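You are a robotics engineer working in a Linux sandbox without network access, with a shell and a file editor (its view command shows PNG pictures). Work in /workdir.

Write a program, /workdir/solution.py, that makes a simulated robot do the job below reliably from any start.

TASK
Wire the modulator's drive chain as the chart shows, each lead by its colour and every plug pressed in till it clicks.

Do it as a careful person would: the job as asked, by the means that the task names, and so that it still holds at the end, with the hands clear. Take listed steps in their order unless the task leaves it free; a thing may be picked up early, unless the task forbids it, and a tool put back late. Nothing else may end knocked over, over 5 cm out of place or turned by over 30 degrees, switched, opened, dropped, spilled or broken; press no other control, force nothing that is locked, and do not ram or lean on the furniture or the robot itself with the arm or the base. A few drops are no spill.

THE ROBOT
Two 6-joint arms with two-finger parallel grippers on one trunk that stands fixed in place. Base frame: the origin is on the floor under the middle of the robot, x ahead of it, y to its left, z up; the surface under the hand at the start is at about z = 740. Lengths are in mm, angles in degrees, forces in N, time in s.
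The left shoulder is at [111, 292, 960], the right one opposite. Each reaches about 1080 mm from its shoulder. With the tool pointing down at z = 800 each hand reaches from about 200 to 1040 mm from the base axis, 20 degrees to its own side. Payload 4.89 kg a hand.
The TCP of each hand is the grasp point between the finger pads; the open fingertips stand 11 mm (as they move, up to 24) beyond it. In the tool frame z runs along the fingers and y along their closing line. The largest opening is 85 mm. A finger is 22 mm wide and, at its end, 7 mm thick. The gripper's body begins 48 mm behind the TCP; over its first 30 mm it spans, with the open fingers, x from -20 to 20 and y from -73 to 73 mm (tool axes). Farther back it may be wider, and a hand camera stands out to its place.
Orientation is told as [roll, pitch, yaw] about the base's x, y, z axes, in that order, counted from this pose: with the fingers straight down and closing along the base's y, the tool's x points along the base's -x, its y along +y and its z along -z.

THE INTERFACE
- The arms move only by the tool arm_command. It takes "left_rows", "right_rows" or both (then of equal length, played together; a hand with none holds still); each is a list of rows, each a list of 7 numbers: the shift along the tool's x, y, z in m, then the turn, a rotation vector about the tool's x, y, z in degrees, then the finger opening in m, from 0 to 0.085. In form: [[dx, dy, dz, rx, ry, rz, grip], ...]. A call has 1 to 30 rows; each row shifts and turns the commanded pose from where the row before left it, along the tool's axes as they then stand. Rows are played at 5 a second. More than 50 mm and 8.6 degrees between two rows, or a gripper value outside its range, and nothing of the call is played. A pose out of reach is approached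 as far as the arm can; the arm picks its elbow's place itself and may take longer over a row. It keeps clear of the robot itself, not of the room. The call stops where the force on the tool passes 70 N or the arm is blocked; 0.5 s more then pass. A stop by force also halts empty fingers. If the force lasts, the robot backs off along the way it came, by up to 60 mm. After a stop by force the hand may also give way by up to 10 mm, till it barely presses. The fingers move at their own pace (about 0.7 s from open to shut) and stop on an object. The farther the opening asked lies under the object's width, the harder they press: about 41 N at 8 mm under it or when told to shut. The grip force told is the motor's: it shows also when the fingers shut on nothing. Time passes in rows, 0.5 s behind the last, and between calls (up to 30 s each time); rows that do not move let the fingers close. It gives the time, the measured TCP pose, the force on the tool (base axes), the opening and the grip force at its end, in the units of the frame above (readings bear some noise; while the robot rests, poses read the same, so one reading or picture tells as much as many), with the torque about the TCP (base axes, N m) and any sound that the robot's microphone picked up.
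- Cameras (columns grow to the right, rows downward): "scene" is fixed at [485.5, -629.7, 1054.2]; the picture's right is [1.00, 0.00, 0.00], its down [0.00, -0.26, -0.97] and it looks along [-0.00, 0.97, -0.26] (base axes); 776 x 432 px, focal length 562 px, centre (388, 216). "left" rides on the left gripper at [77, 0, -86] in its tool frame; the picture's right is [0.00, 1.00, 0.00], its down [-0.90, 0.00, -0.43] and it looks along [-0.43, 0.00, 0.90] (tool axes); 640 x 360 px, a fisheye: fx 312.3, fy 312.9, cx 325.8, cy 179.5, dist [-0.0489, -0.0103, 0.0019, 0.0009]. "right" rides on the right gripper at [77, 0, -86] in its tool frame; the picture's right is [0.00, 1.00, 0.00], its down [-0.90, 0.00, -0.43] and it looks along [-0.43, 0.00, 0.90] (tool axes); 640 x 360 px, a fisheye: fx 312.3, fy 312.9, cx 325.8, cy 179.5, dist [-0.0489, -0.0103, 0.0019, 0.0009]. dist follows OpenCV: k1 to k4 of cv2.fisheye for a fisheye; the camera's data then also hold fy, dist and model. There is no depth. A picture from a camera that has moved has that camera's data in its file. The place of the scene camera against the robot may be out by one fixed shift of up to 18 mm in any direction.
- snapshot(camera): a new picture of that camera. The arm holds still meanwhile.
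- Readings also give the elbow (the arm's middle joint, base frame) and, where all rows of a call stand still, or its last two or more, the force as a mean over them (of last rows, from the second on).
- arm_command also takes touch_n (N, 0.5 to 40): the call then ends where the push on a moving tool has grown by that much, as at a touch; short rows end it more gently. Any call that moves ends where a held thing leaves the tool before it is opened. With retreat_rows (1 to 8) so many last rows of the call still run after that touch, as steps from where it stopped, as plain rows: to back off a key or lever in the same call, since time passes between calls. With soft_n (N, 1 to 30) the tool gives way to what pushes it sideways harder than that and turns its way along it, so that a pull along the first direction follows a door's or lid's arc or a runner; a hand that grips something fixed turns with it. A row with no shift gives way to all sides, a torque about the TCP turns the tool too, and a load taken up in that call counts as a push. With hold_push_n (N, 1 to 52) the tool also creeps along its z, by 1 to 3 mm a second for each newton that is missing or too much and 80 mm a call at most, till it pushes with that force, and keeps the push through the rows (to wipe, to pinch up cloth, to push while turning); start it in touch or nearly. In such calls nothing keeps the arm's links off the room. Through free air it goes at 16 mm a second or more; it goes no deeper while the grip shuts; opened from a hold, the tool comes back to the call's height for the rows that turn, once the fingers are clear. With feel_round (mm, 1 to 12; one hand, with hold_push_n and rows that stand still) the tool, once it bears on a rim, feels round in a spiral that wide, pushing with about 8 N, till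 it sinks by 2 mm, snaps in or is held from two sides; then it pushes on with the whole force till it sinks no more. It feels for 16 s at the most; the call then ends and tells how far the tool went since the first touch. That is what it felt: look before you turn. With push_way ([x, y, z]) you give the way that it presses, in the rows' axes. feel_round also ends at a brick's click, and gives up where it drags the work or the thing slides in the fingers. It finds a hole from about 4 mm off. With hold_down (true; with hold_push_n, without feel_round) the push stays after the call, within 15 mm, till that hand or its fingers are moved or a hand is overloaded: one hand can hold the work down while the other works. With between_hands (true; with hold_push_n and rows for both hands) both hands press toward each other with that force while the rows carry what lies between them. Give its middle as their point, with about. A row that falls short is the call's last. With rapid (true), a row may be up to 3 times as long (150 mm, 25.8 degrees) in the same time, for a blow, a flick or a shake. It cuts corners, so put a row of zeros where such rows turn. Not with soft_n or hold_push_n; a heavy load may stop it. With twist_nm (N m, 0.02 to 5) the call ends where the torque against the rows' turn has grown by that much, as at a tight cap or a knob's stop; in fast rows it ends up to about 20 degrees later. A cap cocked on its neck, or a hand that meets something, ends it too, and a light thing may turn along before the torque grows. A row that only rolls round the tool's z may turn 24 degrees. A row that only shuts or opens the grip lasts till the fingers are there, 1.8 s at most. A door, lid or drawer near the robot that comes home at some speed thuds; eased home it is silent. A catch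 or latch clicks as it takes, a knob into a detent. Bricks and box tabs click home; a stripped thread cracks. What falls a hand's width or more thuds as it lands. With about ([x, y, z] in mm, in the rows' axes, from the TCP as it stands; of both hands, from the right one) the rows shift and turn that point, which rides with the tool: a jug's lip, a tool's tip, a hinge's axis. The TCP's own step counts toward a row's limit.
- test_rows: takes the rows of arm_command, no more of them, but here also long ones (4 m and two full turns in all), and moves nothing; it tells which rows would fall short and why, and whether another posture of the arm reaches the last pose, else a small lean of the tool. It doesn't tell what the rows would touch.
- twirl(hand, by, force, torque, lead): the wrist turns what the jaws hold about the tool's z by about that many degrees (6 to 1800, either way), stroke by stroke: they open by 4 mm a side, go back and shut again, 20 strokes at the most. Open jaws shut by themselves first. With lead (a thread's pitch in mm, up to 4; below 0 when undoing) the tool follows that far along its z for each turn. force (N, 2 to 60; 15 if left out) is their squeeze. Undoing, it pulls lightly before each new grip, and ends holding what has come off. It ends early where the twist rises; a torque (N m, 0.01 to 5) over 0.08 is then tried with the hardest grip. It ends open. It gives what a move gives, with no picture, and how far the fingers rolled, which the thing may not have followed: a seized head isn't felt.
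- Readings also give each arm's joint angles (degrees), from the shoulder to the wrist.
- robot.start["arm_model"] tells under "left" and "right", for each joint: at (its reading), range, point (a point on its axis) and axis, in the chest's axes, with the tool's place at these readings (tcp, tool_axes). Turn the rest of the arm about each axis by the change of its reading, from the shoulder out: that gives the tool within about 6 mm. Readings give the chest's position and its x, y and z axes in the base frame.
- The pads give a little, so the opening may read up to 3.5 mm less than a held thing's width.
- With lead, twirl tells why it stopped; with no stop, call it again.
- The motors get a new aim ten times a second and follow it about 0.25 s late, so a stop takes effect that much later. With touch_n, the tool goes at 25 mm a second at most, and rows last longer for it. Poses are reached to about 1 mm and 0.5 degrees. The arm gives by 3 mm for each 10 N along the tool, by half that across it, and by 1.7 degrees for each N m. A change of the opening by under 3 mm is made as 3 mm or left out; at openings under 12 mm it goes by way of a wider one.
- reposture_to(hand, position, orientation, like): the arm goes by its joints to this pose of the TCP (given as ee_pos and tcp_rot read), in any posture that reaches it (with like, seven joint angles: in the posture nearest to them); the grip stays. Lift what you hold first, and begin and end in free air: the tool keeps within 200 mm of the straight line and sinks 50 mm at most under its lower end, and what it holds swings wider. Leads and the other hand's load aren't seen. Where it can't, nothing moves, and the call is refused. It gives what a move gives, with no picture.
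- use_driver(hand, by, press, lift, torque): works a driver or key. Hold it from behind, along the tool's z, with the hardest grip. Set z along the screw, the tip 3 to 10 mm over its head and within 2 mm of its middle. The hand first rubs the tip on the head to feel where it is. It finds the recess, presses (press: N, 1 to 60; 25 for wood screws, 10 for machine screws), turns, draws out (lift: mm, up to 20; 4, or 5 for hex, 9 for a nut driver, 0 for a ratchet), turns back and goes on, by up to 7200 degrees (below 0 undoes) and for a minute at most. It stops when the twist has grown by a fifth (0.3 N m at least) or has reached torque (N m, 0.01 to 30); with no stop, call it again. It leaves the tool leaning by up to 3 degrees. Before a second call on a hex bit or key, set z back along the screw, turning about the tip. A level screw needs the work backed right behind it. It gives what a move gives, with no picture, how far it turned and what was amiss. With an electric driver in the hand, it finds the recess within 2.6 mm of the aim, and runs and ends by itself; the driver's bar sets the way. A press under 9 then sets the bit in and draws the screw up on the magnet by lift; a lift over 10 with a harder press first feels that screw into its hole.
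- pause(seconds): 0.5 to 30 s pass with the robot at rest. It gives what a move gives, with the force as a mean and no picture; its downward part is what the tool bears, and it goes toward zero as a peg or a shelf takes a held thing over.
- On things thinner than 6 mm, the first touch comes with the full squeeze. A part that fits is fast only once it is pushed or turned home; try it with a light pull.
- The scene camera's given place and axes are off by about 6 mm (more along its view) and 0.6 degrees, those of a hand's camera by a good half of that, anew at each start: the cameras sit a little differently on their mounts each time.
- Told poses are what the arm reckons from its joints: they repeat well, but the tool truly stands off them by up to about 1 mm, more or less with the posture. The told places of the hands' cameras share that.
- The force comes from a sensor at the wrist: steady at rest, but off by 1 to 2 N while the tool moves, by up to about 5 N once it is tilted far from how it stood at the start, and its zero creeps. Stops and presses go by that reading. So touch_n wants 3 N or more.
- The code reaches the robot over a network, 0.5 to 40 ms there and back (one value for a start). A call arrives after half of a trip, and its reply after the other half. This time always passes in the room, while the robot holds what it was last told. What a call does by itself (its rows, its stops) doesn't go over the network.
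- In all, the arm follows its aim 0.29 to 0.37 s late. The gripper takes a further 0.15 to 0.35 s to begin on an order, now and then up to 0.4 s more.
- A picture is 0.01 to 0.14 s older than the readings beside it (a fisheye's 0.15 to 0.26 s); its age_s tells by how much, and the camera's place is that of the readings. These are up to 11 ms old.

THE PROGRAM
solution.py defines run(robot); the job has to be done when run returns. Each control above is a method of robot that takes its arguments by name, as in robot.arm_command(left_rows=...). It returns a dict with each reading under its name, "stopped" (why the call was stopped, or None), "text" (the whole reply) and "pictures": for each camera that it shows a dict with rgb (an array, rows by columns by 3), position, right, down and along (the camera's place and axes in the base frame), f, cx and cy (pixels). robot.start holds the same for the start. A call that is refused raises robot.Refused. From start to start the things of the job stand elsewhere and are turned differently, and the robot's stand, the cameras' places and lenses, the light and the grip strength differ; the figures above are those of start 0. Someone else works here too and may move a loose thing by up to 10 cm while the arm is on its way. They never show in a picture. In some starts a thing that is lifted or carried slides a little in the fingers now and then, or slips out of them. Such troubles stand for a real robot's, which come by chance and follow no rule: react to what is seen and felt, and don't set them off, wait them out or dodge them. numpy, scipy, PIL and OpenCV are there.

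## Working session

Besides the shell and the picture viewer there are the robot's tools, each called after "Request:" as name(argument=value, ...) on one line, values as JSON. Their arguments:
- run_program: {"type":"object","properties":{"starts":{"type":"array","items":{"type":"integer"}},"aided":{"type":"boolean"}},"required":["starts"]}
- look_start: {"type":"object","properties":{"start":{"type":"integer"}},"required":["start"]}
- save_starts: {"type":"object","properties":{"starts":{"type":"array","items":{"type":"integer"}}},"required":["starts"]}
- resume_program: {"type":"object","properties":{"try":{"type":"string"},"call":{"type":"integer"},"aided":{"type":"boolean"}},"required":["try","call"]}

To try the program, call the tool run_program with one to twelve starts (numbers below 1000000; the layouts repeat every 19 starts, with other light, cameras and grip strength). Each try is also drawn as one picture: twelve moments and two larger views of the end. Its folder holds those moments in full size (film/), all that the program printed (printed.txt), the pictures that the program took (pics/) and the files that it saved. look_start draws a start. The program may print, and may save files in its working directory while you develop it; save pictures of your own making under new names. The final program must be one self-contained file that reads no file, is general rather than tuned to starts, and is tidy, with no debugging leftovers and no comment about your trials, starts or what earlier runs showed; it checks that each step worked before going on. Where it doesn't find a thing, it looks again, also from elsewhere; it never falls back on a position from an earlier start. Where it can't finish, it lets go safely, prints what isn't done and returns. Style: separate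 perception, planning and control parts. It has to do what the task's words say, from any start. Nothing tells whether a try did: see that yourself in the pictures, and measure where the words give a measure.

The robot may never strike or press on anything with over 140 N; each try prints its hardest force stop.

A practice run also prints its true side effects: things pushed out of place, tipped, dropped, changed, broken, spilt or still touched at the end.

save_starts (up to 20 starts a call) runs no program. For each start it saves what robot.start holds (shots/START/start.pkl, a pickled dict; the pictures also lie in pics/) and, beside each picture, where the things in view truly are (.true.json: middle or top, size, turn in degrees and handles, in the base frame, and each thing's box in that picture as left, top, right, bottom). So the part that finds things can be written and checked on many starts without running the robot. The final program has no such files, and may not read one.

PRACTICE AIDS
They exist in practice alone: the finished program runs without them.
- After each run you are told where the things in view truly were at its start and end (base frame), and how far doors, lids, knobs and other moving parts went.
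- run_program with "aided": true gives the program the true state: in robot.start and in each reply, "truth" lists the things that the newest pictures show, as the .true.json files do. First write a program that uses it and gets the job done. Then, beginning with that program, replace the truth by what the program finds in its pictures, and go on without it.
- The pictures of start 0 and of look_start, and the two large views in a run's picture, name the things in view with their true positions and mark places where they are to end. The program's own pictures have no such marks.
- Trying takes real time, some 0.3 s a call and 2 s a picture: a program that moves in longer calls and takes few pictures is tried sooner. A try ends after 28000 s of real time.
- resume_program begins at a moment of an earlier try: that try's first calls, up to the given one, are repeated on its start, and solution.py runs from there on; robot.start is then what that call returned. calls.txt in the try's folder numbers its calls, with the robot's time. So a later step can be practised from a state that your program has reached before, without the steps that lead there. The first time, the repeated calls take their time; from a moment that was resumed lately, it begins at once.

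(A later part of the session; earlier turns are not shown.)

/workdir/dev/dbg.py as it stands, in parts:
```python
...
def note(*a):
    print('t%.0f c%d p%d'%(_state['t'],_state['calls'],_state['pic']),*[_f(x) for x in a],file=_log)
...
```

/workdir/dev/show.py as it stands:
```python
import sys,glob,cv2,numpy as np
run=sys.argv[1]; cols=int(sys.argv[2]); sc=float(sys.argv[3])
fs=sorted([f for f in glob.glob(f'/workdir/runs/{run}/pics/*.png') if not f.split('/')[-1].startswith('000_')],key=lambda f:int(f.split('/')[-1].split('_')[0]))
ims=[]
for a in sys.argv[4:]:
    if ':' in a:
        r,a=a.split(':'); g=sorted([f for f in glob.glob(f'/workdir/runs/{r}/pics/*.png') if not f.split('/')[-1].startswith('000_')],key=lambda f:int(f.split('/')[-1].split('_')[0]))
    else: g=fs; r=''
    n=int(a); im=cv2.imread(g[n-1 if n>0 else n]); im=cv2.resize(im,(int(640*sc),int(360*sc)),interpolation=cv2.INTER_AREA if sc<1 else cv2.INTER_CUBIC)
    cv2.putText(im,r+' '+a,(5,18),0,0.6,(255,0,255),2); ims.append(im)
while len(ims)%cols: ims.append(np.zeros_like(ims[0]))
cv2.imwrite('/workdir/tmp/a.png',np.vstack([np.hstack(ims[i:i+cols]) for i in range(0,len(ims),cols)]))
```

```bash
cd /workdir && sed -n 980,1528p solution.py
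```

```text
    def follow(self, poses, step=40.0, rest=0, loaded=False, **options):
        """Goes through the poses and rests for some rows; False if it was stopped or fell short."""
        steps = [self.keep_clear(pose) for pose in self.aim.steps_through(poses, step, 7.5)]
        steps = self.aim.steps_through(steps, 48.0, 8.0)
        steps += steps[-1:] * rest
        for first in range(0, len(steps), 30):
            self._play(steps[first:first + 30], options)
            if self.stopped:
                return False
        miss = np.linalg.norm(self.pose.place - self.aim.place), np.linalg.norm(self.pose.turn_to(self.aim))
        if not loaded and (miss[0] > 4.0 or miss[1] > 2.0):
            self.aim = self.pose
            return miss[0] < 12.0 and miss[1] < 6.0
        return True

    def go(self, poses, **options):
        """Like follow, for a way that has to be free."""
        if not self.follow(poses, **options):
            raise Setback("the hand didn't get there: " + str(self.stopped))

    def shift(self, by, **options):
        return self.follow([self.aim.moved(by)], **options)

    def feel(self, by, newtons, step=1.5):
        """Moves slowly; True if it met something on the way."""
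        self.shift(by, step=step, touch_n=newtons)
        return bool(self.stopped)

    def grip(self, opening, loaded=False):
        self.opening = float(opening)
        self.shift(np.zeros(3), rest=2, loaded=loaded)

    def picture(self):
        return self.robot.snapshot(camera=self.side)["pictures"][self.side]


# ----------------------------------------------------------------------------------------------
# Control: looking
# ----------------------------------------------------------------------------------------------

class Scout:
    """Carries the hand's camera about to find the rail, the plugs and what lies around them."""

    def __init__(self, hand, arm):
        self.hand, self.arm = hand, arm
        self.mount = self.bench = self.table_tint = self.top = None
        self.plugs = {}
        self.not_plugs = []

    def travel(self, goal, opening):
        self.hand.opening = opening
        self.hand.go(self.bench.route(self.hand.aim, goal, opening), rest=2)

    def look(self):
        hand = self.hand
        view = View(hand.picture(), self.mount)
        if self.table_tint is None:
            strip = np.array([[self.bench.point(along, back) for along in range(0, 500, 5)]
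                              for back in range(-280, -80, 5)])
            self.table_tint = np.median(tints(view.sample(view.rgb, strip))[view.shows(strip)], axis=0)
        view.maps = colour_maps(view.rgb, self.table_tint)
        view.maps["open"] = finger_mask(view, hand.pose, min(hand.width, WIDE_OPEN))
        return view

    def look_from(self, pose):
        self.travel(pose, WIDE_OPEN)
        return self.look()

    def find_rail(self):
        """Finds the row of jacks from above, then measures it and the camera's mount from close by."""
        views = []
        for x, y in ((560, 300), (640, 120), (700, 300), (500, 120)):
            self.hand.follow([Pose([x, y, 1030], 10, 0)], rest=2)
            views.append(View(self.hand.picture()))
            rough = find_jack_row(views[-1:])
            rough = find_jack_row(views) if rough is None else rough
            if rough is None:
                continue
            self.bench, pictures = Bench(rough, self.arm), []
            for index, pitch, turn, slant in ((1, 20, 0, 5), (2, -35, 0, 45), (3, 5, 50, 20), (5, 30, 0, -15),
                                              (7, 5, -50, 20), (7, -35, 0, 45), (8, 15, 0, 10)):
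                self.travel(self.bench.viewpoint(rough[index], 205.0, pitch, turn, slant), WIDE_OPEN)
                pictures.append(self.hand.picture())
            found = calibrate(pictures, rough)
            if found is not None:
                self.mount, self.bench = found[0], Bench(found[1], self.arm)
                self.hand.keep_clear = self.bench.kept_clear
                return
        raise Setback("the row of jacks wasn't found")

    def _lying_plugs(self, views, colour, x_range):
        """The plugs of one colour that seem to lie on the table, best first."""
        bench, found = self.bench, []
        refuted = [place for name, place in self.not_plugs if name == colour]
        for view in views:
            y_range = view.eye[1] + np.array([-190, 190])
            for rough in spot_plugs(view, colour, x_range, y_range, bench.table_z + PLUG_RADIUS):
                if bench.off_rail(rough.middle)[0] > 5 and all(level_distance(p, rough.middle) >= 8 for p in refuted):
                    found.append(fit_plug([view], colour, rough, False))
                    found[-1].score += rough.score
        return distinct(found)

    def survey(self, again=False):
        """Looks over the table in front of the rail for lying plugs and for things in the way."""
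        bench = self.bench
        stations, distance = ((20.0, 160.0, 300.0, 440.0, 580.0), 300.0) if again else ((50.0, 270.0, 490.0), 370.0)
        views = [self.look_from(bench.viewpoint(bench.point(along, -125), distance, 22))
                 for along in stations[::1 if bench.local(self.hand.aim.place)[0] < 270 else -1]]
        corners = np.array([bench.point(along, back) for along in (-150, 720) for back in (-330, 90)])
        (x0, y0, _), (x1, y1, _) = corners.min(axis=0), corners.max(axis=0)
        self.top = TopView(views, (x0, x1), (y0, y1), bench.table_z + CORD_RADIUS, 1.0)
        for colour in CHART:
            wanted = len(bench.open_jacks(colour))
            found = self._lying_plugs(views, colour, (x0, x1)) if wanted else []
            found = [plug for plug in found if plug.score > (0.85 if again else 0.9)]
            self.plugs[colour] = sorted(found, key=lambda plug: bench.off_rail(plug.middle)[1] < 12)[:wanted]
        bulky = self.top.bulky(sum(self.plugs.values(), []))
        along, back, _ = bench.local(self.top.grid)
        bulky &= (back > FRONT_EDGE + 20) & (along > LEFT_EDGE + 30) & ((back < -75) | (along > JACK_PLACES[-1] + 75))
        bench.clutter = [(self.top, self.top.distance_to(bulky))]

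    def site(self, colour, plug, top=None):
        others = [other for other in sum(self.plugs.values(), []) if level_distance(other.middle, plug.middle) > 9]
        return Site(top or self.top, colour, plug, others)

    def inspect(self, colour, rough):
        """Measures a plug from two near views and gives its site."""
        bench = self.bench
        main = bench.viewpoint(rough.middle + 15 * bench.back, 195.0, 20)
        side = unit(np.cross(UP, rough.way))
        side *= np.sign(side @ (bench.point(250, -200) - rough.middle)) or 1.0
        views = [self.look_from(pose) for pose in (bench.eased(main.moved(80 * side), WIDE_OPEN, 12), main)]
        x, y, z = rough.middle
        near = [plug for view in views[::-1] for plug in spot_plugs(view, colour, (x - 60, x + 60), (y - 60, y + 60), z)
                if level_distance(plug.middle, rough.middle) < 14]
        plug = max((fit_plug(views, colour, guess, True) for guess in near[:3]), key=lambda p: p.score, default=None)
        if plug is None or plug.score < 0.35:
            self.not_plugs.append((colour, rough.middle))
            raise Setback("no plug lies there")
        top = TopView(views[1:], (x - 150, x + 150), (y - 150, y + 150), bench.table_z + CORD_RADIUS, 0.5)
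        return self.site(colour, settled(bench, plug), top)

    def empty_jacks(self):
        """The jacks whose holes show."""
        bench, empty = self.bench, set()
        for along in (70.0, 255.0, 440.0):
            view = self.look_from(bench.viewpoint(bench.point(along, 0, MODULE_HEIGHT), 260.0, -5, 0, 25))
            empty |= {name for name, jack in bench.jacks.items()
                      if abs(JACKS[name] - along) < 93 and sight_jack(view, jack + RING_HEIGHT * UP, 1.5) is not None}
        return empty


# ----------------------------------------------------------------------------------------------
# Control: handling a plug
# ----------------------------------------------------------------------------------------------

class Handler:
    """Takes, carries, sets down and plugs in; a step that doesn't work raises Setback."""

    def __init__(self, hand, scout):
        self.hand, self.scout, self.bench = hand, scout, scout.bench
        self.grasp = self.colour = None
        self.turns = cycle((-18, 0, 18))

    @property
    def holding(self):
        return self.grasp is not None and self.hand.width > self.grasp.thickness - 3

    def shut_on(self, colour, grasp):
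        """Shuts the fingers and gives the width that they came to; unless that is the thing's, they open again."""
        hand = self.hand
        hand.grip(0.0, loaded=True)
        width = hand.width
        if grasp.thickness - 3 < width < grasp.thickness + 2:
            self.grasp, self.colour = grasp, colour
        else:
            hand.grip(grasp.opening, loaded=True)
        return width

    def take(self, colour, grasp):
        """Feels down with the open fingers to the grasp's height, and shuts them."""
        hand, bench = self.hand, self.bench
        pose = bench.arm.untwisted(grasp.pose)
        shutting = (pad_end(grasp.thickness) - pad_end(grasp.opening)) * np.cos(np.radians(pose.pitch))
        on_ground = grasp.point[2] - bench.ground(grasp.point) < 1
        self.scout.travel(pose.moved(60 * UP), grasp.opening)
        hand.shift(pose.place - hand.pose.place + 60 * UP)
        blocked = hand.feel(-44 * UP, 4, 5.0) or hand.feel((-20.0 - shutting if on_ground else -16.0) * UP, 4)
        height = hand.pose.point(grasp.edge)[2] + shutting - grasp.point[2]
        if height - (0.0 if on_ground else shutting) > 2.9:
            raise Setback("something lies under a finger")
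        if blocked:
            hand.shift((0.6 + shutting) * UP)
        self.shut_on(colour, grasp)
        if not self.holding:
            raise Setback("the fingers didn't shut on it")

    def held_plug(self):
        """The plug's pose in the tool frame, as the camera sees it between the fingers."""
        guess = self.grasp.lying_plug(self.hand.pose)
        plug = fit_held_plug(self.scout.look(), self.colour, guess)
        further = (plug.middle - guess.middle) @ guess.way
        if plug.score < 0.14 or not -5 < further < 4:
            raise Setback("the plug doesn't sit well in the fingers")
        return plug.seen_from(self.hand.pose)

    def carry(self, poses, guarded=True):
        """Moves with something in the fingers; guarded, it goes slowly and stops if the cord pulls."""
        hand = self.hand
        poses = [self.bench.arm.untwisted(pose) for pose in poses]
        tilt = max(abs(pose.pitch - hand.aim.pitch) for pose in poses)
        hand.go(poses, rest=1, step=20.0, **({"touch_n": 5.0 + tilt / 15.0} if guarded else {}))
        if not self.holding:
            raise Setback("it slipped out of the fingers")

    def set_down(self, goal):
        hand, bench = self.hand, self.bench
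        line = np.linspace(hand.aim.place, goal.pose.place, 12)
        height = 150.0 if bench.off_rail(line)[0].min() < 25 else 85.0
        self.carry(bench.route(hand.aim, goal.pose.moved(35 * UP), goal.thickness, height))
        if not hand.feel(-22 * UP, 4, 4.0):
            hand.feel(-16 * UP, 3.5)
        hand.shift(1.0 * UP)
        self.let_go()

    def let_go(self):
        hand = self.hand
        hand.grip(min(max(hand.width + 9.0, 16.0), WIDE_OPEN), loaded=True)
        self.grasp = None
        hand.feel(60 * UP, 12, 5.0)

    def bring_first(self, held, other):
        """Lifts the whole lead, lets its other plug down on a free spot and brings the held one over a jack."""
        hand, bench = self.hand, self.bench
        foreign = [plug for colour, plugs in self.scout.plugs.items() if colour != self.colour for plug in plugs]
        name, spot = plan_landing(bench, self.scout.top, self.colour, foreign)
        jack, way, side = bench.jacks[name], unit((bench.jacks[name] - spot) * [1, 1, 0]), bench.side(name)
        angles = plugging_angles(bench, name, self.grasp.plugging_pitch, held.at(0), -18 * side)

        def upright(place, turn=0.0):
            return bench.eased(Pose(place, 0, bench.yaw - side * turn), PLUG_WIDTH, 8)

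        self.carry([hand.aim.moved(70 * UP)])
        over = np.r_[other[:2], bench.table_z]
        self.carry(bench.route(hand.aim, upright(over + 200 * UP), PLUG_WIDTH, 130.0), guarded=False)
        self.carry([upright(over + HANGING_HEIGHT * UP)])
        self.carry([upright(spot + HANGING_HEIGHT * UP, 85)], guarded=False)
        hand.grip(0.0)
        descent = [upright(spot + height * UP + ahead * way, turn)
                   for height, ahead, turn in ((345, 15, 85), (290, 110, 85), (235, 190, 60))]
        self.carry([*descent, Pose.putting(held.at(0), jack + 90 * UP - 30 * way, *angles)], guarded=False)
        return name

    def bring_second(self, held):
        """Carries a lead's second plug over the rail and back to its jack."""
        hand, bench = self.hand, self.bench
        name, = bench.open_jacks(self.colour)
        angles = plugging_angles(bench, name, self.grasp.plugging_pitch, held.at(0))
        self.carry([hand.aim.moved(70 * UP)])
        along, back, _ = bench.local(hand.aim.point(held.middle))
        start = bench.carrying(held.middle, bench.point(along, min(back, -100), 110), *angles, 5)
        self.carry(bench.route(hand.aim, start, PLUG_WIDTH, 110.0), guarded=False)
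        self.carry([bench.carrying(held.at(0), place, *angles, 3) for place in loop_path(bench, name)])
        return name

    def probe(self, held, surface):
        """Pushes the pin down, giving way sideways, till it meets a firm resistance.

        In the hole, the hand rests there and the pin's depth is given; else the hand goes back up and None is.
        """
        hand = self.hand
        push = -UP + 0.12 * heading(hand.aim.yaw)
        above, rest, clicks, force = hand.aim, hand.force, hand.clicks, np.zeros(3)
        for step in [4.0] + 11 * [1.5]:
            give = np.clip(0.2 * force * [1, 1, 0], -1.0, 1.0)
            hand.shift(step * push + give, step=1.5, rest=2, loaded=True)
            depth, force = surface - hand.pose.point(held.at(0))[2], hand.force - rest
            firm = force[2] > np.interp(depth, [0.5, 3.5], [7.5, 17.0])
            if firm or hand.clicks > clicks or depth > SEATED_DEPTH + 1:
                break
        if hand.clicks > clicks or depth > 2.6:
            hand.shift(-0.3 * max(force[2] - 2, 0.0) * push, rest=1, loaded=True)
            return min(depth, SEATED_DEPTH - 1)
        hand.follow([above], step=3.0, loaded=True)
        return None

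    def set_in(self, held, name, sweep):
        """Touches the module's top with the pin, sweeps cords off the jack, and tries round it for the hole."""
        hand = self.hand
        jack, angles = self.bench.jacks[name], hand.aim.angles
        forward, sideways = heading(hand.aim.yaw), heading(hand.aim.yaw + 90)

        def at(ahead, aside, height):
            return Pose.putting(held.at(0), jack + ahead * forward + aside * sideways + height * UP, *angles)

        top = np.inf
        for start in ((-15, 0), (-9, 9), (-9, -9)):
            self.carry([at(*start, 14)])
            if hand.feel(-20 * UP, 4, 1.2):
                top = min(top, hand.pose.point(held.at(0))[2] - jack[2])
            if top < 2.2:
                break
        if abs(top) > 6:
            raise Setback("the plug has slid in the fingers")
        sag = hand.aim.place - hand.pose.place
        ring = [start] + [(-sweep * x, 8 * y) for x, y, _ in map(heading, range(0, 391, 30))]
        hand.follow([at(*offset, top + 1.3).moved(sag) for offset in ring], step=5.0, touch_n=4.5)
        for offset in search_pattern():
            goal = at(*offset, top + 2.0)
            self.carry([goal.moved(hand.aim.place - hand.pose.place)], guarded=False)
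            hand.shift(goal.place - hand.pose.place, rest=2)
            depth = self.probe(held, jack[2] + top)
            if depth is not None:
                return depth
        raise Setback("the pin didn't find the hole")

    def press_home(self, name, depth):
        """Turns the opened fingers upright round the standing plug and presses on its back till it clicks.

        They rock it meanwhile and give way to a one-sided force, since a pin that leans in its hole jams.
        """
        hand, bench = self.hand, self.bench
        jack, clicks = bench.jacks[name], hand.clicks
        goal = Pose.putting([0, 0, PAD_END], jack + (PLUG_LENGTH - depth - 1.0) * UP,
                            *pressing_angles(bench, name, hand.aim.yaw))
        hand.go([goal.moved(3 * UP)], step=5.0, rest=1)
        hand.shift(goal.place - hand.pose.place, rest=1)
        above, rest, drift, force = hand.aim, hand.force, np.zeros(3), np.zeros(3)
        hand.grip(5.0, loaded=True)
        for stroke in range(24):
            height, before, force = hand.pose.point([0, 0, PAD_END])[2] - jack[2], force, hand.force - rest
            if hand.clicks > clicks or force[2] > 50 or height < 22:
                break
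            drift += np.clip(0.2 * (before + force) * [1, 1, 0], -1.2, 1.2)
            sway = 2.6 * (force[2] > 4) * (-1) ** stroke * heading(goal.yaw + 25 * (stroke // 2 % 3 - 1))
            hand.follow([above.moved(drift + sway - 1.6 * (stroke + 1) * UP)], step=1.3, rest=2, loaded=True)
        hand.follow([above], step=4.0, loaded=True)
        if height < 22 and hand.clicks == clicks:
            bench.forget(name)
            raise Setback("the plug has toppled out of its jack")

    def seat(self, held, name, sweep=15.0):
        """Sets the held plug into a jack, presses it home unless it has clicked already, and lets go."""
        hand, clicks = self.hand, self.hand.clicks
        depth = self.set_in(held, name, sweep)
        hand.grip(24.0, loaded=True)
        self.grasp = None
        self.bench.plugged.add(name)
        if hand.clicks == clicks:
            self.press_home(name, depth)
        if hand.clicks > clicks:
            self.bench.clicked.add(name)
        self.let_go()

    def plug_in(self, colour, grasp, other):
        self.take(colour, grasp)
        held = self.held_plug()
        self.seat(held, self.bring_first(held, other) if self.bench.anchor(colour) is None else self.bring_second(held))

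    def feel_for(self, name, depth):
        """Shuts the fingers where a jack's plug would stand, and notes whether one does.

        Gives the pose that such a plug has in the tool frame.
        """
        hand, bench = self.hand, self.bench
        grasp = Grasp(bench.jacks[name], 45.0, bench.yaw, 24.0, PLUG_WIDTH)
        held = grasp.lying_plug(grasp.pose).seen_from(grasp.pose)
        angles = plugging_angles(bench, name, -45.0, held.at(0), next(self.turns) * bench.side(name))
        pose = Pose.putting(held.at(0), bench.jacks[name] - depth * UP, *angles)
        self.scout.travel(pose.moved(-45 * pose.axes[:, 2]), grasp.opening)
        if hand.feel(pose.place - hand.pose.place, 6, 3.0):
            raise Setback("the fingers can't get at the jack")
        if self.shut_on(COLOUR_AT[name], grasp) > PLUG_RADIUS:
            bench.plugged.add(name)
        else:
            bench.forget(name)
        return held

    def check_jack(self, name):
        """Whether a plug stands in the jack."""
        self.feel_for(name, SEATED_DEPTH - 1.5)
        self.let_go()
        return name in self.bench.plugged

    def draw_out(self, name, depth):
        """Takes a plug that stands in a jack and pulls; gives its pose in the tool frame, or None if it holds fast."""
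        hand = self.hand
        held = self.feel_for(name, depth)
        if not self.holding:
            raise Setback("the fingers didn't shut on a standing plug")
        rest, hardest = hand.force[2], 0.0
        for _ in range(8):
            hand.shift(4 * UP, step=2.0, rest=2, loaded=True)
            hardest = max(hardest, rest - hand.force[2])
        hand.shift(15 * UP, step=5.0, rest=2, loaded=True)
        if self.holding:
            self.bench.forget(name)
            return held
        self.let_go()
        if hardest < 10:
            raise Setback("the fingers slipped off the standing plug")
        return None

    def seat_again(self, name):
        """Draws out a plug that didn't click, trails its cord aside and seats it anew."""
        hand, bench = self.hand, self.bench
        held = self.draw_out(name, SEATED_DEPTH - 3.5)
        if held is None:
            bench.clicked.add(name)
            return
        aside = 40 * (bench.side(name) * bench.along + bench.back)
        self.carry([hand.aim.moved(35 * UP), hand.aim.moved(55 * UP + aside)])
        self.seat(held, name, 25.0)

    def begin_anew(self, name):
        """Draws a lead's first plug out again, so as to lift the lead and lay its other end afresh."""
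        held = self.draw_out(name, SEATED_DEPTH)
        if held is None:
            raise Setback("the plug doesn't come out")
        self.seat(held, self.bring_first(held, self.bench.point(JACKS[name], -30)))

    def shift_lead(self, colour, grasp, others):
        """Moves a plug to a spot where it can be taken for plugging in."""
        goal = parking_grasp(self.bench, self.scout.top, colour, grasp, others)
        if goal is None:
            raise Setback("there is no free spot for the plug")
        self.take(colour, grasp)
        self.set_down(goal)

    def free_hand(self):
        """Lays down whatever is still held, on a free spot if it can, and lifts the hand clear."""
        hand = self.hand
        if self.holding:
            goal = parking_grasp(self.bench, self.scout.top, self.colour, self.grasp, [])
            try:
                if goal is not None:
                    return self.set_down(goal)
            except Setback:
                pass
            if self.holding:
                hand.feel((self.bench.ground(hand.pose.place) - hand.pose.point(self.grasp.edge)[2]) * UP, 4, 3.0)
        return self.let_go()


# ----------------------------------------------------------------------------------------------
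# The job
# ----------------------------------------------------------------------------------------------

class Job:
    """Works through the chart, and decides what to try next where a step didn't work."""

    ROUNDS = 40

    def __init__(self, robot):
        self.hand, self.idle_hand = Hand(robot, "left"), Hand(robot, "right")
        self.scout = Scout(self.hand, Arm(robot.start))
        self.bench = self.handler = None
        self.tries, self.rounds = Counter(), Counter()
        self.random = np.random.default_rng(0).random

    def next_lead(self):
        """The chart's first unfinished lead; one that keeps failing waits for the others."""
        unfinished = [colour for colour in CHART if not self.bench.clicked >= set(CHART[colour])]
        return min(unfinished, key=lambda colour: self.rounds[colour] // 9, default=None)

    def grasp_for(self, site):
        """A grasp on a plug or None, and whether it will do for plugging in or only for shifting."""
        tries = self.tries[site.colour]
        grasp = plugging_grasp(self.bench, site, 8.0 + 5 * tries) if tries % 3 != 2 else None
        if grasp is not None:
            return grasp, True
        return shifting_grasp(self.bench, site, lambda: 8 * tries * self.random()), False

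    def handiest(self, colour):
        """The lead's plug that is easiest to take; after setbacks, chance has a growing say."""
        def trouble(plug):
            grasp, direct = self.grasp_for(self.scout.site(colour, plug))
            cost = 300.0 if grasp is None else grasp.cost + 40 * (not direct)
            return cost + 15 * self.tries[colour] * self.random()

        plugs = self.scout.plugs[colour]
        return min(plugs, key=trouble) if len(plugs) > 1 else plugs[0]

    def work_on(self, colour):
        """One step with a lead; True if that put a plug into a jack."""
        scout, handler, bench = self.scout, self.handler, self.bench
        taken = [name for name in CHART[colour] if name in bench.plugged]
        if not bench.clicked >= set(taken):
            handler.seat_again(next(name for name in taken if name not in bench.clicked))
            return True
        scout.survey()
        if not scout.plugs[colour]:
            scout.survey(again=True)
        if not scout.plugs[colour] and any(handler.check_jack(name) for name in bench.open_jacks(colour)):
            return False
        if taken and (not scout.plugs[colour] or self.tries[colour] % 5 == 4):
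            handler.begin_anew(taken[0])
            return True
        if not scout.plugs[colour]:
            raise Setback("no plug of this lead is to be seen")
        rough = self.handiest(colour)
        others = [plug for plug in scout.plugs[colour] if plug is not rough]
        grasp, direct = self.grasp_for(scout.inspect(colour, rough))
        if grasp is None:
            raise Setback("the fingers can't get at the plug")
        if direct:
            handler.plug_in(colour, grasp, (others[0] if others else rough).at(60))
        else:
            handler.shift_lead(colour, grasp, others)
        return direct

    def check_wiring(self):
        """Feels for the plug wherever a jack looks empty; True if all are in."""
        for name in self.scout.empty_jacks():
            self.handler.check_jack(name)
        return self.next_lead() is None

    def wire(self):
        for _ in range(self.ROUNDS):
            colour, progress = self.next_lead(), False
            try:
                if colour is not None:
                    progress = self.work_on(colour)
                elif self.check_wiring():
                    return
            except Setback as setback:
                print(f"Setback ({colour or 'last check'}): {setback}")
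                self.handler.free_hand()
            self.tries[colour] = 0 if progress else self.tries[colour] + 1
            self.rounds[colour] += 1

    def run(self):
        try:
            self.idle_hand.follow([Pose([380, -560, 1080], 0, 0)])
            self.scout.find_rail()
            self.bench, self.handler = self.scout.bench, Handler(self.hand, self.scout)
            self.wire()
            self.scout.travel(self.bench.viewpoint(self.bench.point(250, -125), 370.0, 0), WIDE_OPEN)
        except Setback as setback:
            print("Stopped:", setback)
            self.hand.grip(WIDE_OPEN / 2, loaded=True)
            self.hand.feel(80 * UP, 12, 5.0)
        undone = [name for name in JACKS if self.bench is None or name not in self.bench.clicked]
        print("Not plugged in: " + ", ".join(undone) if undone else "All five leads are plugged in.")


def run(robot):
    Job(robot).run()
```

```bash
cd /workdir && md5sum solution.py old/final1.py && ls runs/022_start100 && cat runs/022_start100/printed.txt && wc -l runs/022_start100/calls.txt && head -c 1500 runs/022_start100/calls.txt && echo ... && grep -n -i -E "stop|force|70 N" runs/022_start100/calls.txt | cut -c1-260 | head -60
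```

```text
7aa0741c4a78dc5d312aa82e9f4aa8bf  solution.py
7aa0741c4a78dc5d312aa82e9f4aa8bf  old/final1.py
calls.txt
film
film.png
pics
printed.txt
solution.py
Setback (yellow): the hand didn't get there: stopped in row 10 (left hand): the force on the tool changed by as much as was asked; the commanded pose now lies on the row's line, as far along as the tool got
Setback (yellow): the hand didn't get there: stopped in row 17 (left hand): the force on the tool changed by as much as was asked; the commanded pose now lies on the row's line, as far along as the tool got
Setback (yellow): the hand didn't get there: stopped in row 11 (left hand): the force on the tool changed by as much as was asked; the commanded pose now lies on the row's line, as far along as the tool got
Setback (yellow): the plug has toppled out of its jack
Setback (yellow): no plug lies there
Setback (yellow): no plug lies there
Setback (yellow): no plug lies there
Setback (yellow): the plug has slid in the fingers
Setback (yellow): the fingers can't get at the plug
Setback (yellow): the fingers can't get at the plug
Setback (yellow): the fingers can't get at the plug
Setback (yellow): the fingers can't get at the plug
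All five leads are plugged in.
1061 runs/022_start100/calls.txt
1 3.5 s arm_command
2 5.7 s arm_command
3 5.7 s snapshot
4 8.9 s arm_command
5 8.9 s snapshot
6 11.9 s arm_command
7 12.0 s snapshot
8 15.2 s arm_command
9 15.2 s snapshot
10 18.5 s arm_command
11 18.5 s snapshot
12 21.8 s arm_command
13 21.8 s snapshot
14 25.1 s arm_command
15 25.1 s snapshot
16 27.9 s arm_command
17 27.9 s snapshot
18 30.8 s arm_command
19 30.9 s snapshot
20 33.6 s arm_command
21 33.6 s snapshot
22 36.4 s arm_command
23 36.4 s snapshot
24 47.8 s arm_command
25 47.8 s snapshot
26 49.3 s arm_command
27 49.3 s snapshot
28 51.8 s arm_command
29 52.7 s arm_command
30 55.1 s arm_command
31 58.1 s arm_command
32 58.9 s arm_command
33 60.8 s arm_command
34 60.8 s snapshot
35 64.5 s arm_command
36 67.4 s arm_command
37 76.6 s arm_command
38 79.8 s arm_command
39 81.1 s arm_command
40 86.7 s arm_command
41 90.8 s arm_command
42 94.5 s arm_command
43 99.8 s arm_command
44 100.8 s arm_command
45 102.1 s arm_command
46 103.7 s arm_command
47 105.2 s arm_command
48 106.6 s arm_command
49 108.0 s arm_command
50 109.5 s arm_command
51 110.9 s arm_command
52 112.3 s arm_command
53 113.8 s arm_command
54 114.8 s arm_command
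55 116.9 s arm_command
56 119.3 s arm_command
57 120.3 s arm_command
58 122.0 s arm_command
59 123.4 s arm_command
60 125.1 s arm_command
61 127.1 s arm_command
62 129.1 s arm_command
63 131.6 s arm_command
64 133.6 s arm_command
65 135.5 s arm_command
66 137.2 s arm_command
67 138.8 s arm_command
68 141.9 s arm_command
69 144.5 s arm_command
70 144.5 s s...
```

```bash
cd /workdir && cat runs/022_start98/printed.txt; ls runs; ls runs/022_start100/film | head -20; cat dev/dbg.py; cat dev/build.sh; cat dev/final.py
```

```text
Setback (last check): the fingers can't get at the jack
Setback (last check): the fingers can't get at the jack
Setback (white): no plug lies there
Setback (white): no plug lies there
Setback (white): no plug lies there
Setback (white): no plug lies there
All five leads are plugged in.
002_start1
003_start0
004_start0
005_start0
006_start0
007_start0
007_start11
007_start16
007_start5
007_start6
007_start9
008_start0
009_start0
009_start14
009_start8
010_start8
011_start0
011_start14
011_start8
012_start8
013_start1
013_start14
013_start2
013_start5
013_start8
013_start9
014_start0
014_start11
014_start13
014_start14
014_start17
014_start3
014_start6
014_start7
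014_start8
014_start9
015_start11
016_start21
016_start22
016_start23
016_start24
016_start27
016_start28
016_start29
016_start30
016_start31
016_start34
016_start35
016_start37
017_start24
018_start24
019_start13
020_start14
021_start30
022_start100
022_start101
022_start102
022_start104
022_start106
022_start108
022_start109
022_start112
022_start113
022_start95
022_start96
022_start98
00_0s.png
01_55s.png
02_111s.png
03_185s.png
04_313s.png
05_506s.png
06_830s.png
07_1024s.png
08_1268s.png
09_1561s.png
10_1920s.png
11_2313s.png


import sys as _sys, traceback as _tb, pickle as _pk
_log=open('log.txt','w',buffering=1); _state={'t':0,'calls':0,'pic':0,'truth':None}
def _f(v):
    if isinstance(v,np.ndarray) and v.ndim==0: v=float(v)
    if isinstance(v,(float,np.floating)): return '%.2f'%v if abs(v)<2 else '%.1f'%v
    if isinstance(v,(np.ndarray,list,tuple)): return '['+' '.join(_f(x) for x in v)+']'
    if isinstance(v,dict): return '{'+', '.join(f'{k}:{_f(x)}' for k,x in v.items())+'}'
    return str(v)
def note(*a):
    print('t%.0f c%d p%d'%(_state['t'],_state['calls'],_state['pic']),*[_f(x) for x in a],file=_log)
class _Spy:
    def __init__(s,r): s.r=r; s.start=r.start; s.Refused=r.Refused
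    def __getattr__(s,n):
        def call(**k):
            r=getattr(s.r,n)(**k); _state['calls']+=1; _state['t']=r.get('t',_state['t'])
            if n=='snapshot':
                _state['pic']+=1
                _shots.append({'n':_state['pic'],'call':_state['calls'],'truth':r.get('truth'),'last':_state.get('last'),'cam':k['camera']})
            if n=='arm_command':
                _state['last']={a:b for a,b in r.items() if a.startswith('left_')}
                odd=[(a,b) for a,b in r.items() if not a.startswith(('left_','right_','chest','left joints','right joints','hardest','stops so')) and a not in('text','truth','pictures','t','stopped')]
                odd=[a+' '+str(b) for a,b in odd if not a.startswith('stopped') and a!='heard']
                if odd or (r['stopped'] and 'as was asked' not in r['stopped']) or r.get('heard') not in (None,'snap'): note('   !',str(r['stopped'])[:130],odd,r.get('heard'))
                if any('leant' in o for o in odd): note('RESULT','LEANT')
            return r
        return call
_shots=[]
_run=run
def run(robot):
    import builtins
    _p=builtins.print
    try: _run(_Spy(robot))
    except Exception:
        _log.write(_tb.format_exc()); _p(_tb.format_exc()[-350:])
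    _pk.dump(_shots,open('shots.pkl','wb'))
    _p(' '.join(l.split('RESULT')[1].strip()+';' for l in open('log.txt') if 'RESULT' in l))
#!/bin/bash
# usage: build.sh [extra files]
cd /workdir; cat src/*.py "$@" > solution.py; cat src/*.py > dev/sol.py; python3 -m py_compile solution.py
import glob,re,ast,builtins
text=''.join(open(f).read() for f in sorted(glob.glob('/workdir/src/*.py')))
lines=[l for l in text.split('\n') if not l.strip().startswith('note(') and not l.rstrip().endswith('# dev')]
text='\n'.join(lines); open('/workdir/solution.py','w').write(text)
tree=ast.parse(text)
assert 'note(' not in text and 'open(' not in text
words=re.findall(r'\w+',text)
names=set()
for n in ast.walk(tree):
    if isinstance(n,(ast.FunctionDef,ast.ClassDef)): names.add(n.name)
    if isinstance(n,ast.Name) and isinstance(n.ctx,ast.Store): names.add(n.id)
    if isinstance(n,ast.Attribute) and isinstance(n.ctx,ast.Store): names.add(n.attr)
    if isinstance(n,ast.arg): names.add(n.arg)
print('once only:',[n for n in names if words.count(n)==1])
for f in ast.walk(tree):
    if isinstance(f,ast.FunctionDef):
        st={n.id for n in ast.walk(f) if isinstance(n,ast.Name) and isinstance(n.ctx,ast.Store)}|{a.arg for a in f.args.args}
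        ld={n.id for n in ast.walk(f) if isinstance(n,ast.Name) and isinstance(n.ctx,ast.Load)}
        if st-ld-{'_','self','cls'}: print('unused in',f.name,st-ld-{'_','self','cls'})
allst={n.id for n in ast.walk(tree) if isinstance(n,ast.Name) and isinstance(n.ctx,ast.Store)}|names|set(dir(builtins))|{a.asname or a.name for n in ast.walk(tree) if isinstance(n,(ast.Import,ast.ImportFrom)) for a in n.names}|{h.name for h in ast.walk(tree) if isinstance(h,ast.ExceptHandler)}
print('undefined:',{n.id for n in ast.walk(tree) if isinstance(n,ast.Name)}-allst)
print(len(lines),'lines; long:',[(i+1,len(l)) for i,l in enumerate(lines) if len(l)>120])
```

```bash
cd /workdir && python3 - <<'E'
import re
L=[l.split() for l in open('runs/022_start100/calls.txt')]
n=0;prev=0
for l in L:
    if l[3]=='snapshot':
        n+=1
        if int(l[0])-prev>4: print('pic',n,'call',l[0],'t',l[1],'calls since',int(l[0])-prev)
        prev=int(l[0])
E
python3 dev/show.py 022_start100 3 0.8 60 62 63 64 65 66 77 78 79 80 81 82
```

```text
pic 14 call 34 t 60.8 calls since 7
pic 15 call 70 t 144.5 calls since 36
pic 20 call 92 t 197.5 calls since 14
pic 25 call 107 t 226.8 calls since 7
pic 26 call 141 t 310.6 calls since 34
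pic 31 call 156 t 339.1 calls since 7
pic 32 call 200 t 434.8 calls since 44
pic 37 call 215 t 464.1 calls since 7
pic 38 call 226 t 506.4 calls since 11
pic 43 call 240 t 533.4 calls since 6
pic 44 call 251 t 576.4 calls since 11
pic 49 call 272 t 617.7 calls since 13
pic 54 call 286 t 643.8 calls since 6
pic 55 call 297 t 682.5 calls since 11
pic 58 call 356 t 809.5 calls since 55
pic 63 call 370 t 838.1 calls since 6
pic 64 call 416 t 943.1 calls since 46
pic 79 call 455 t 1019.9 calls since 7
pic 80 call 482 t 1087.5 calls since 27
pic 85 call 496 t 1115.2 calls since 6
pic 86 call 531 t 1199.3 calls since 35
pic 91 call 553 t 1249.6 calls since 14
pic 96 call 568 t 1276.7 calls since 7
pic 97 call 593 t 1341.9 calls since 25
pic 102 call 608 t 1369.7 calls since 7
pic 103 call 649 t 1461.5 calls since 41
pic 108 call 664 t 1486.5 calls since 7
pic 109 call 692 t 1555.1 calls since 28
pic 114 call 707 t 1580.1 calls since 7
pic 115 call 743 t 1666.8 calls since 36
pic 133 call 811 t 1812.8 calls since 32
pic 138 call 833 t 1853.7 calls since 14
pic 143 call 848 t 1876.8 calls since 7
pic 144 call 886 t 1964.2 calls since 38
pic 167 call 986 t 2154.2 calls since 48
pic 172 call 1008 t 2199.6 calls since 14
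pic 177 call 1022 t 2223.0 calls since 6
pic 178 call 1056 t 2305.2 calls since 34
```

View /workdir/tmp/a.png

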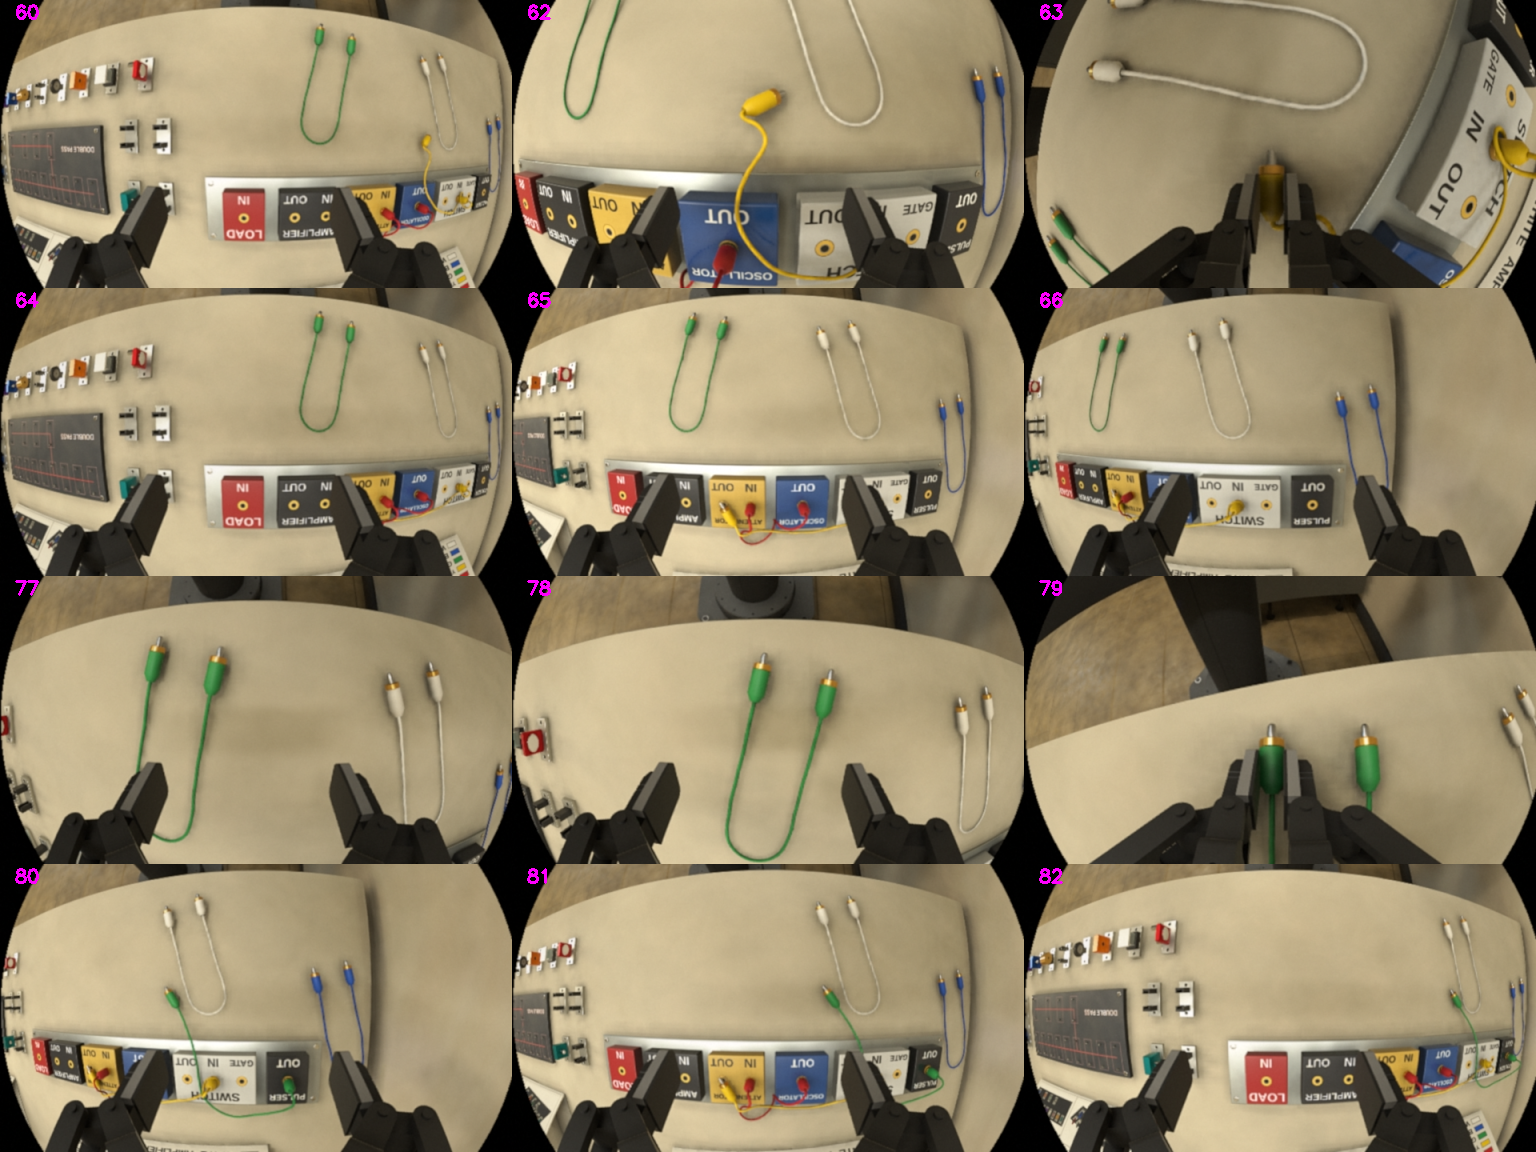

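```bash
cd /workdir && python3 - <<'E'
s=open('dev/dbg.py').read()
if 'HARD' not in s:
    s=s.replace("""                if any('leant' in o for o in odd)""","""                hard=[(a,b) for a,b in r.items() if a.startswith(('hardest','stops so'))]
                if str(hard)!=_state.get('hard'):
                    _state['hard']=str(hard); note('   HARD',str(hard)[:200],'in',[f.name for f in _tb.extract_stack()[-7:-1]],r.get('left_wrist_force'),r.get('left_ee_pos'))
                if np.linalg.norm(r.get('left_wrist_force',0))>45: note('   FORCE',r.get('left_wrist_force'),[f.name for f in _tb.extract_stack()[-6:-1]])
                if any('leant' in o for o in odd)""")
    open('dev/dbg.py','w').write(s)
E
dev/build.sh dev/dbg.py && grep -n "note(" src/*.py | cut -c1-190
```

```text
src/60_scout.py:54:                note("rail", found[1][0], self.bench.yaw)
src/60_scout.py:88:        note("survey", {c[0]: [(*np.round(bench.local(p.middle)[:2]).astype(int), int(bearing(-p.way))) for p in v] for c, v in self.plugs.items() if bench.open_jacks(c)})
src/60_scout.py:108:        note("inspect", colour, bench.local(plug.middle), bearing(-plug.way), "rise", elevation(plug.way), plug.score)
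src/70_job.py:24:        note("grip", width)
src/70_job.py:41:        note("touch", blocked, height, "pitch", pose.pitch, "yaw", pose.yaw, "cost", grasp.cost, grasp.thickness)
src/70_job.py:55:        note("held", further, plug.score)
src/70_job.py:92:        note("landing", name, bench.local(spot)[:2], angles)
src/70_job.py:133:            note("   push", depth, force)
src/70_job.py:137:        note(" probe", "[0 0]", "depth", depth, "force", force)
src/70_job.py:160:        note("top", top)
src/70_job.py:171:            note("  offset", offset)
src/70_job.py:192:            note("   stroke", height, force, hand.width, drift[:2], (hand.pose.place - above.place)[:2])
src/70_job.py:198:        note("press", hand.clicks > clicks, "last", height, force[2], hand.width)
src/70_job.py:216:        note("RESULT", self.colour[0] + ("1" if self.bench.open_jacks(self.colour) else "2"), ("ok" if depth is None else "P") if hand.clicks > clicks else "NOCLICK")
src/70_job.py:248:        note("RESULT", "felt", name, name in self.bench.plugged)
src/70_job.py:262:        note("drawn", hand.width, "pull", hardest)
src/70_job.py:287:        note("RESULT", self.colour[0], "anew")
src/70_job.py:295:        note("shift to", self.bench.local(goal.point)[:2], goal.pose.yaw)
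src/70_job.py:299:        note("RESULT", colour[0], "shifted")
src/70_job.py:398:                note("RESULT", str(colour)[0], "SETBACK:", str(setback)[:70])
```

Request:
run_program(starts=[100])

```text
start 100: the program ran to its end; ended at 1162 s after 545 calls; force stops 0; side effects: none; picture: runs/023_start100/film.png
truly, at the start (base frame, mm): blue coax lead middle [610.0, 534.0, 743.0]; blue coax plug middle [507.0, 535.0, 747.0], turned -76.0 degrees; blue coax plug middle [520.0, 484.0, 747.0], turned -76.0 degrees; red coax lead middle [617.0, 262.0, 772.0]; red coax plug middle [533.0, 310.0, 747.0], turned -102.0 degrees; red coax plug middle [522.0, 258.0, 747.0], turned -102.0 degrees; white coax lead middle [504.0, 310.0, 743.0]; white coax plug middle [401.0, 308.0, 747.0], turned -73.0 degrees; white coax plug middle [417.0, 256.0, 747.0], turned -73.0 degrees; green coax lead middle [492.0, 55.0, 743.0]; green coax plug middle [401.0, 104.0, 747.0], turned -103.0 degrees; green coax plug middle [389.0, 51.0, 747.0], turned -103.0 degrees; yellow coax lead middle [567.0, -46.0, 742.0]; yellow coax plug middle [479.0, -10.0, 747.0], turned -81.0 degrees; yellow coax plug middle [487.0, -63.0, 747.0], turned -81.0 degrees; slotted holder middle [548.0, -190.0, 757.0], turned -90.0 degrees
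truly, at the end (base frame, mm): blue coax lead middle [698.0, 176.0, 809.0]; blue coax plug middle [663.0, 53.0, 787.0], turned 103.0 degrees; blue coax plug middle [663.0, 295.0, 787.0], turned -87.0 degrees; red coax lead middle [706.0, 162.0, 787.0]; red coax plug middle [663.0, 150.0, 788.0], turned 36.0 degrees; red coax plug middle [663.0, 223.0, 787.0], turned -117.0 degrees; white coax lead middle [725.0, -21.0, 827.0]; white coax plug middle [663.0, -65.0, 788.0], turned -82.0 degrees; white coax plug middle [663.0, 7.0, 787.0], turned 101.0 degrees; green coax lead middle [720.0, 400.0, 800.0]; green coax plug middle [662.0, 375.0, 787.0], turned 58.0 degrees; green coax plug middle [663.0, 440.0, 787.0], turned -84.0 degrees; yellow coax lead middle [705.0, 213.0, 804.0]; yellow coax plug middle [663.0, 335.0, 787.0], turned -114.0 degrees; yellow coax plug middle [663.0, 110.0, 787.0], turned -108.0 degrees; isolator middle [448.0, -585.0, 762.0], turned -90.0 degrees
All five leads are plugged in.
r1 P; r shifted; r2 ok; y1 P; y2 ok; g1 ok; g2 P; b shifted; b1 ok; b2 P; w1 ok; w2 P;
```

```bash
cd /workdir && grep -E "HARD|FORCE" runs/023_start100/log.txt | cut -c1-220 | head; sed -n 395,418p runs/022_start100/calls.txt; cat > solution.py <<'E'
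def run(robot):
    s = robot.start
    print({k: v for k, v in s.items() if k in ('t', 'stopped', 'heard', 'left_ee_pos', 'left_tcp_rot', 'left_wrist_force', 'left_width') or k.startswith(('hardest', 'stops so'))})
E
```

```text
t4 c1 p0    HARD [] in [<module> run run run follow _play] [0.10 0.40 0.10] [412.8 452.1 990.1]
395 901.4 s arm_command
396 903.2 s arm_command
397 905.2 s arm_command
398 907.1 s arm_command
399 909.1 s arm_command
400 911.1 s arm_command
401 913.3 s arm_command
402 915.2 s arm_command
403 917.4 s arm_command
404 919.2 s arm_command
405 921.3 s arm_command
406 923.1 s arm_command
407 925.2 s arm_command
408 927.0 s arm_command
409 929.2 s arm_command
410 931.1 s arm_command
411 933.1 s arm_command
412 935.8 s arm_command
413 937.4 s arm_command
414 940.4 s arm_command
415 943.1 s arm_command
416 943.1 s snapshot
417 945.8 s arm_command
418 945.8 s snapshot
```

Request:
resume_program(try="022_start100", call=413)

```text
start 100: the program ran to its end; ended at 937 s after 0 calls; force stops 1, the hardest at 86 N; side effects: none; picture: runs/024_start100/film.png
truly, at the start (base frame, mm): blue coax lead middle [610.0, 534.0, 743.0]; blue coax plug middle [507.0, 535.0, 747.0], turned -76.0 degrees; blue coax plug middle [520.0, 484.0, 747.0], turned -76.0 degrees; red coax lead middle [617.0, 262.0, 772.0]; red coax plug middle [533.0, 310.0, 747.0], turned -102.0 degrees; red coax plug middle [522.0, 258.0, 747.0], turned -102.0 degrees; white coax lead middle [504.0, 310.0, 743.0]; white coax plug middle [401.0, 308.0, 747.0], turned -73.0 degrees; white coax plug middle [417.0, 256.0, 747.0], turned -73.0 degrees; green coax lead middle [492.0, 55.0, 743.0]; green coax plug middle [401.0, 104.0, 747.0], turned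 -103.0 degrees; green coax plug middle [389.0, 51.0, 747.0], turned -103.0 degrees; yellow coax lead middle [567.0, -46.0, 742.0]; yellow coax plug middle [479.0, -10.0, 747.0], turned -81.0 degrees; yellow coax plug middle [487.0, -63.0, 747.0], turned -81.0 degrees; slotted holder middle [548.0, -190.0, 757.0], turned -90.0 degrees
truly, at the end (base frame, mm): blue coax lead middle [610.0, 534.0, 743.0]; blue coax plug middle [507.0, 535.0, 747.0], turned -76.0 degrees; blue coax plug middle [520.0, 484.0, 747.0], turned -76.0 degrees; red coax lead middle [697.0, 168.0, 784.0]; red coax plug middle [664.0, 150.0, 787.0], turned -168.0 degrees; red coax plug middle [663.0, 222.0, 788.0], turned -116.0 degrees; white coax lead middle [504.0, 310.0, 743.0]; white coax plug middle [401.0, 308.0, 747.0], turned -73.0 degrees; white coax plug middle [417.0, 256.0, 747.0], turned -73.0 degrees; green coax lead middle [492.0, 55.0, 743.0]; green coax plug middle [401.0, 104.0, 747.0], turned -103.0 degrees; green coax plug middle [389.0, 51.0, 747.0], turned -103.0 degrees; yellow coax lead middle [691.0, 256.0, 781.0]; yellow coax plug middle [674.0, 116.0, 783.0], turned 119.0 degrees; yellow coax plug middle [663.0, 335.0, 787.0], turned -97.0 degrees; wiring chart middle [906.0, 210.0, 873.0], turned -86.0 degrees
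{'stopped': None, 't': 937.4, 'left_ee_pos': [665.1, 112.0, 834.7], 'left_tcp_rot': [0.0, 0.1, 0.1], 'left_wrist_force': [1.4, 0.1, -0.8], 'left_width': 16.1, 'stops so far': '1, the hardest at 86 N'}
```

Request:
resume_program(try="022_start100", call=405)

```text
start 100: the program ran to its end; ended at 921 s after 0 calls; force stops 1, the hardest at 86 N; side effects: rf yellow a is still touched; rf yellow lead is still touched; picture: runs/025_start100/film.png
truly, at the start (base frame, mm): blue coax lead middle [610.0, 534.0, 743.0]; blue coax plug middle [507.0, 535.0, 747.0], turned -76.0 degrees; blue coax plug middle [520.0, 484.0, 747.0], turned -76.0 degrees; red coax lead middle [617.0, 262.0, 772.0]; red coax plug middle [533.0, 310.0, 747.0], turned -102.0 degrees; red coax plug middle [522.0, 258.0, 747.0], turned -102.0 degrees; white coax lead middle [504.0, 310.0, 743.0]; white coax plug middle [401.0, 308.0, 747.0], turned -73.0 degrees; white coax plug middle [417.0, 256.0, 747.0], turned -73.0 degrees; green coax lead middle [492.0, 55.0, 743.0]; green coax plug middle [401.0, 104.0, 747.0], turned -103.0 degrees; green coax plug middle [389.0, 51.0, 747.0], turned -103.0 degrees; yellow coax lead middle [567.0, -46.0, 742.0]; yellow coax plug middle [479.0, -10.0, 747.0], turned -81.0 degrees; yellow coax plug middle [487.0, -63.0, 747.0], turned -81.0 degrees; slotted holder middle [548.0, -190.0, 757.0], turned -90.0 degrees
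truly, at the end (base frame, mm): blue coax lead middle [610.0, 534.0, 743.0]; blue coax plug middle [507.0, 535.0, 747.0], turned -76.0 degrees; blue coax plug middle [520.0, 484.0, 747.0], turned -76.0 degrees; red coax lead middle [697.0, 169.0, 783.0]; red coax plug middle [664.0, 150.0, 787.0], turned -168.0 degrees; red coax plug middle [663.0, 222.0, 788.0], turned -116.0 degrees; white coax lead middle [504.0, 310.0, 743.0]; white coax plug middle [401.0, 308.0, 747.0], turned -73.0 degrees; white coax plug middle [417.0, 256.0, 747.0], turned -73.0 degrees; green coax lead middle [492.0, 55.0, 743.0]; green coax plug middle [401.0, 104.0, 747.0], turned -103.0 degrees; green coax plug middle [389.0, 51.0, 747.0], turned -103.0 degrees; yellow coax lead middle [681.0, 246.0, 802.0]; yellow coax plug middle [674.0, 111.0, 789.0], turned 137.0 degrees; yellow coax plug middle [663.0, 334.0, 787.0], turned -97.0 degrees; wiring chart middle [906.0, 210.0, 873.0], turned -86.0 degrees
{'stopped': None, 't': 921.3, 'left_ee_pos': [686.1, 113.0, 827.4], 'left_tcp_rot': [-0.2, -1.2, 0.0], 'left_wrist_force': [12.0, 0.8, 24.5], 'left_width': 6.0, 'stops so far': '1, the hardest at 86 N'}
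```

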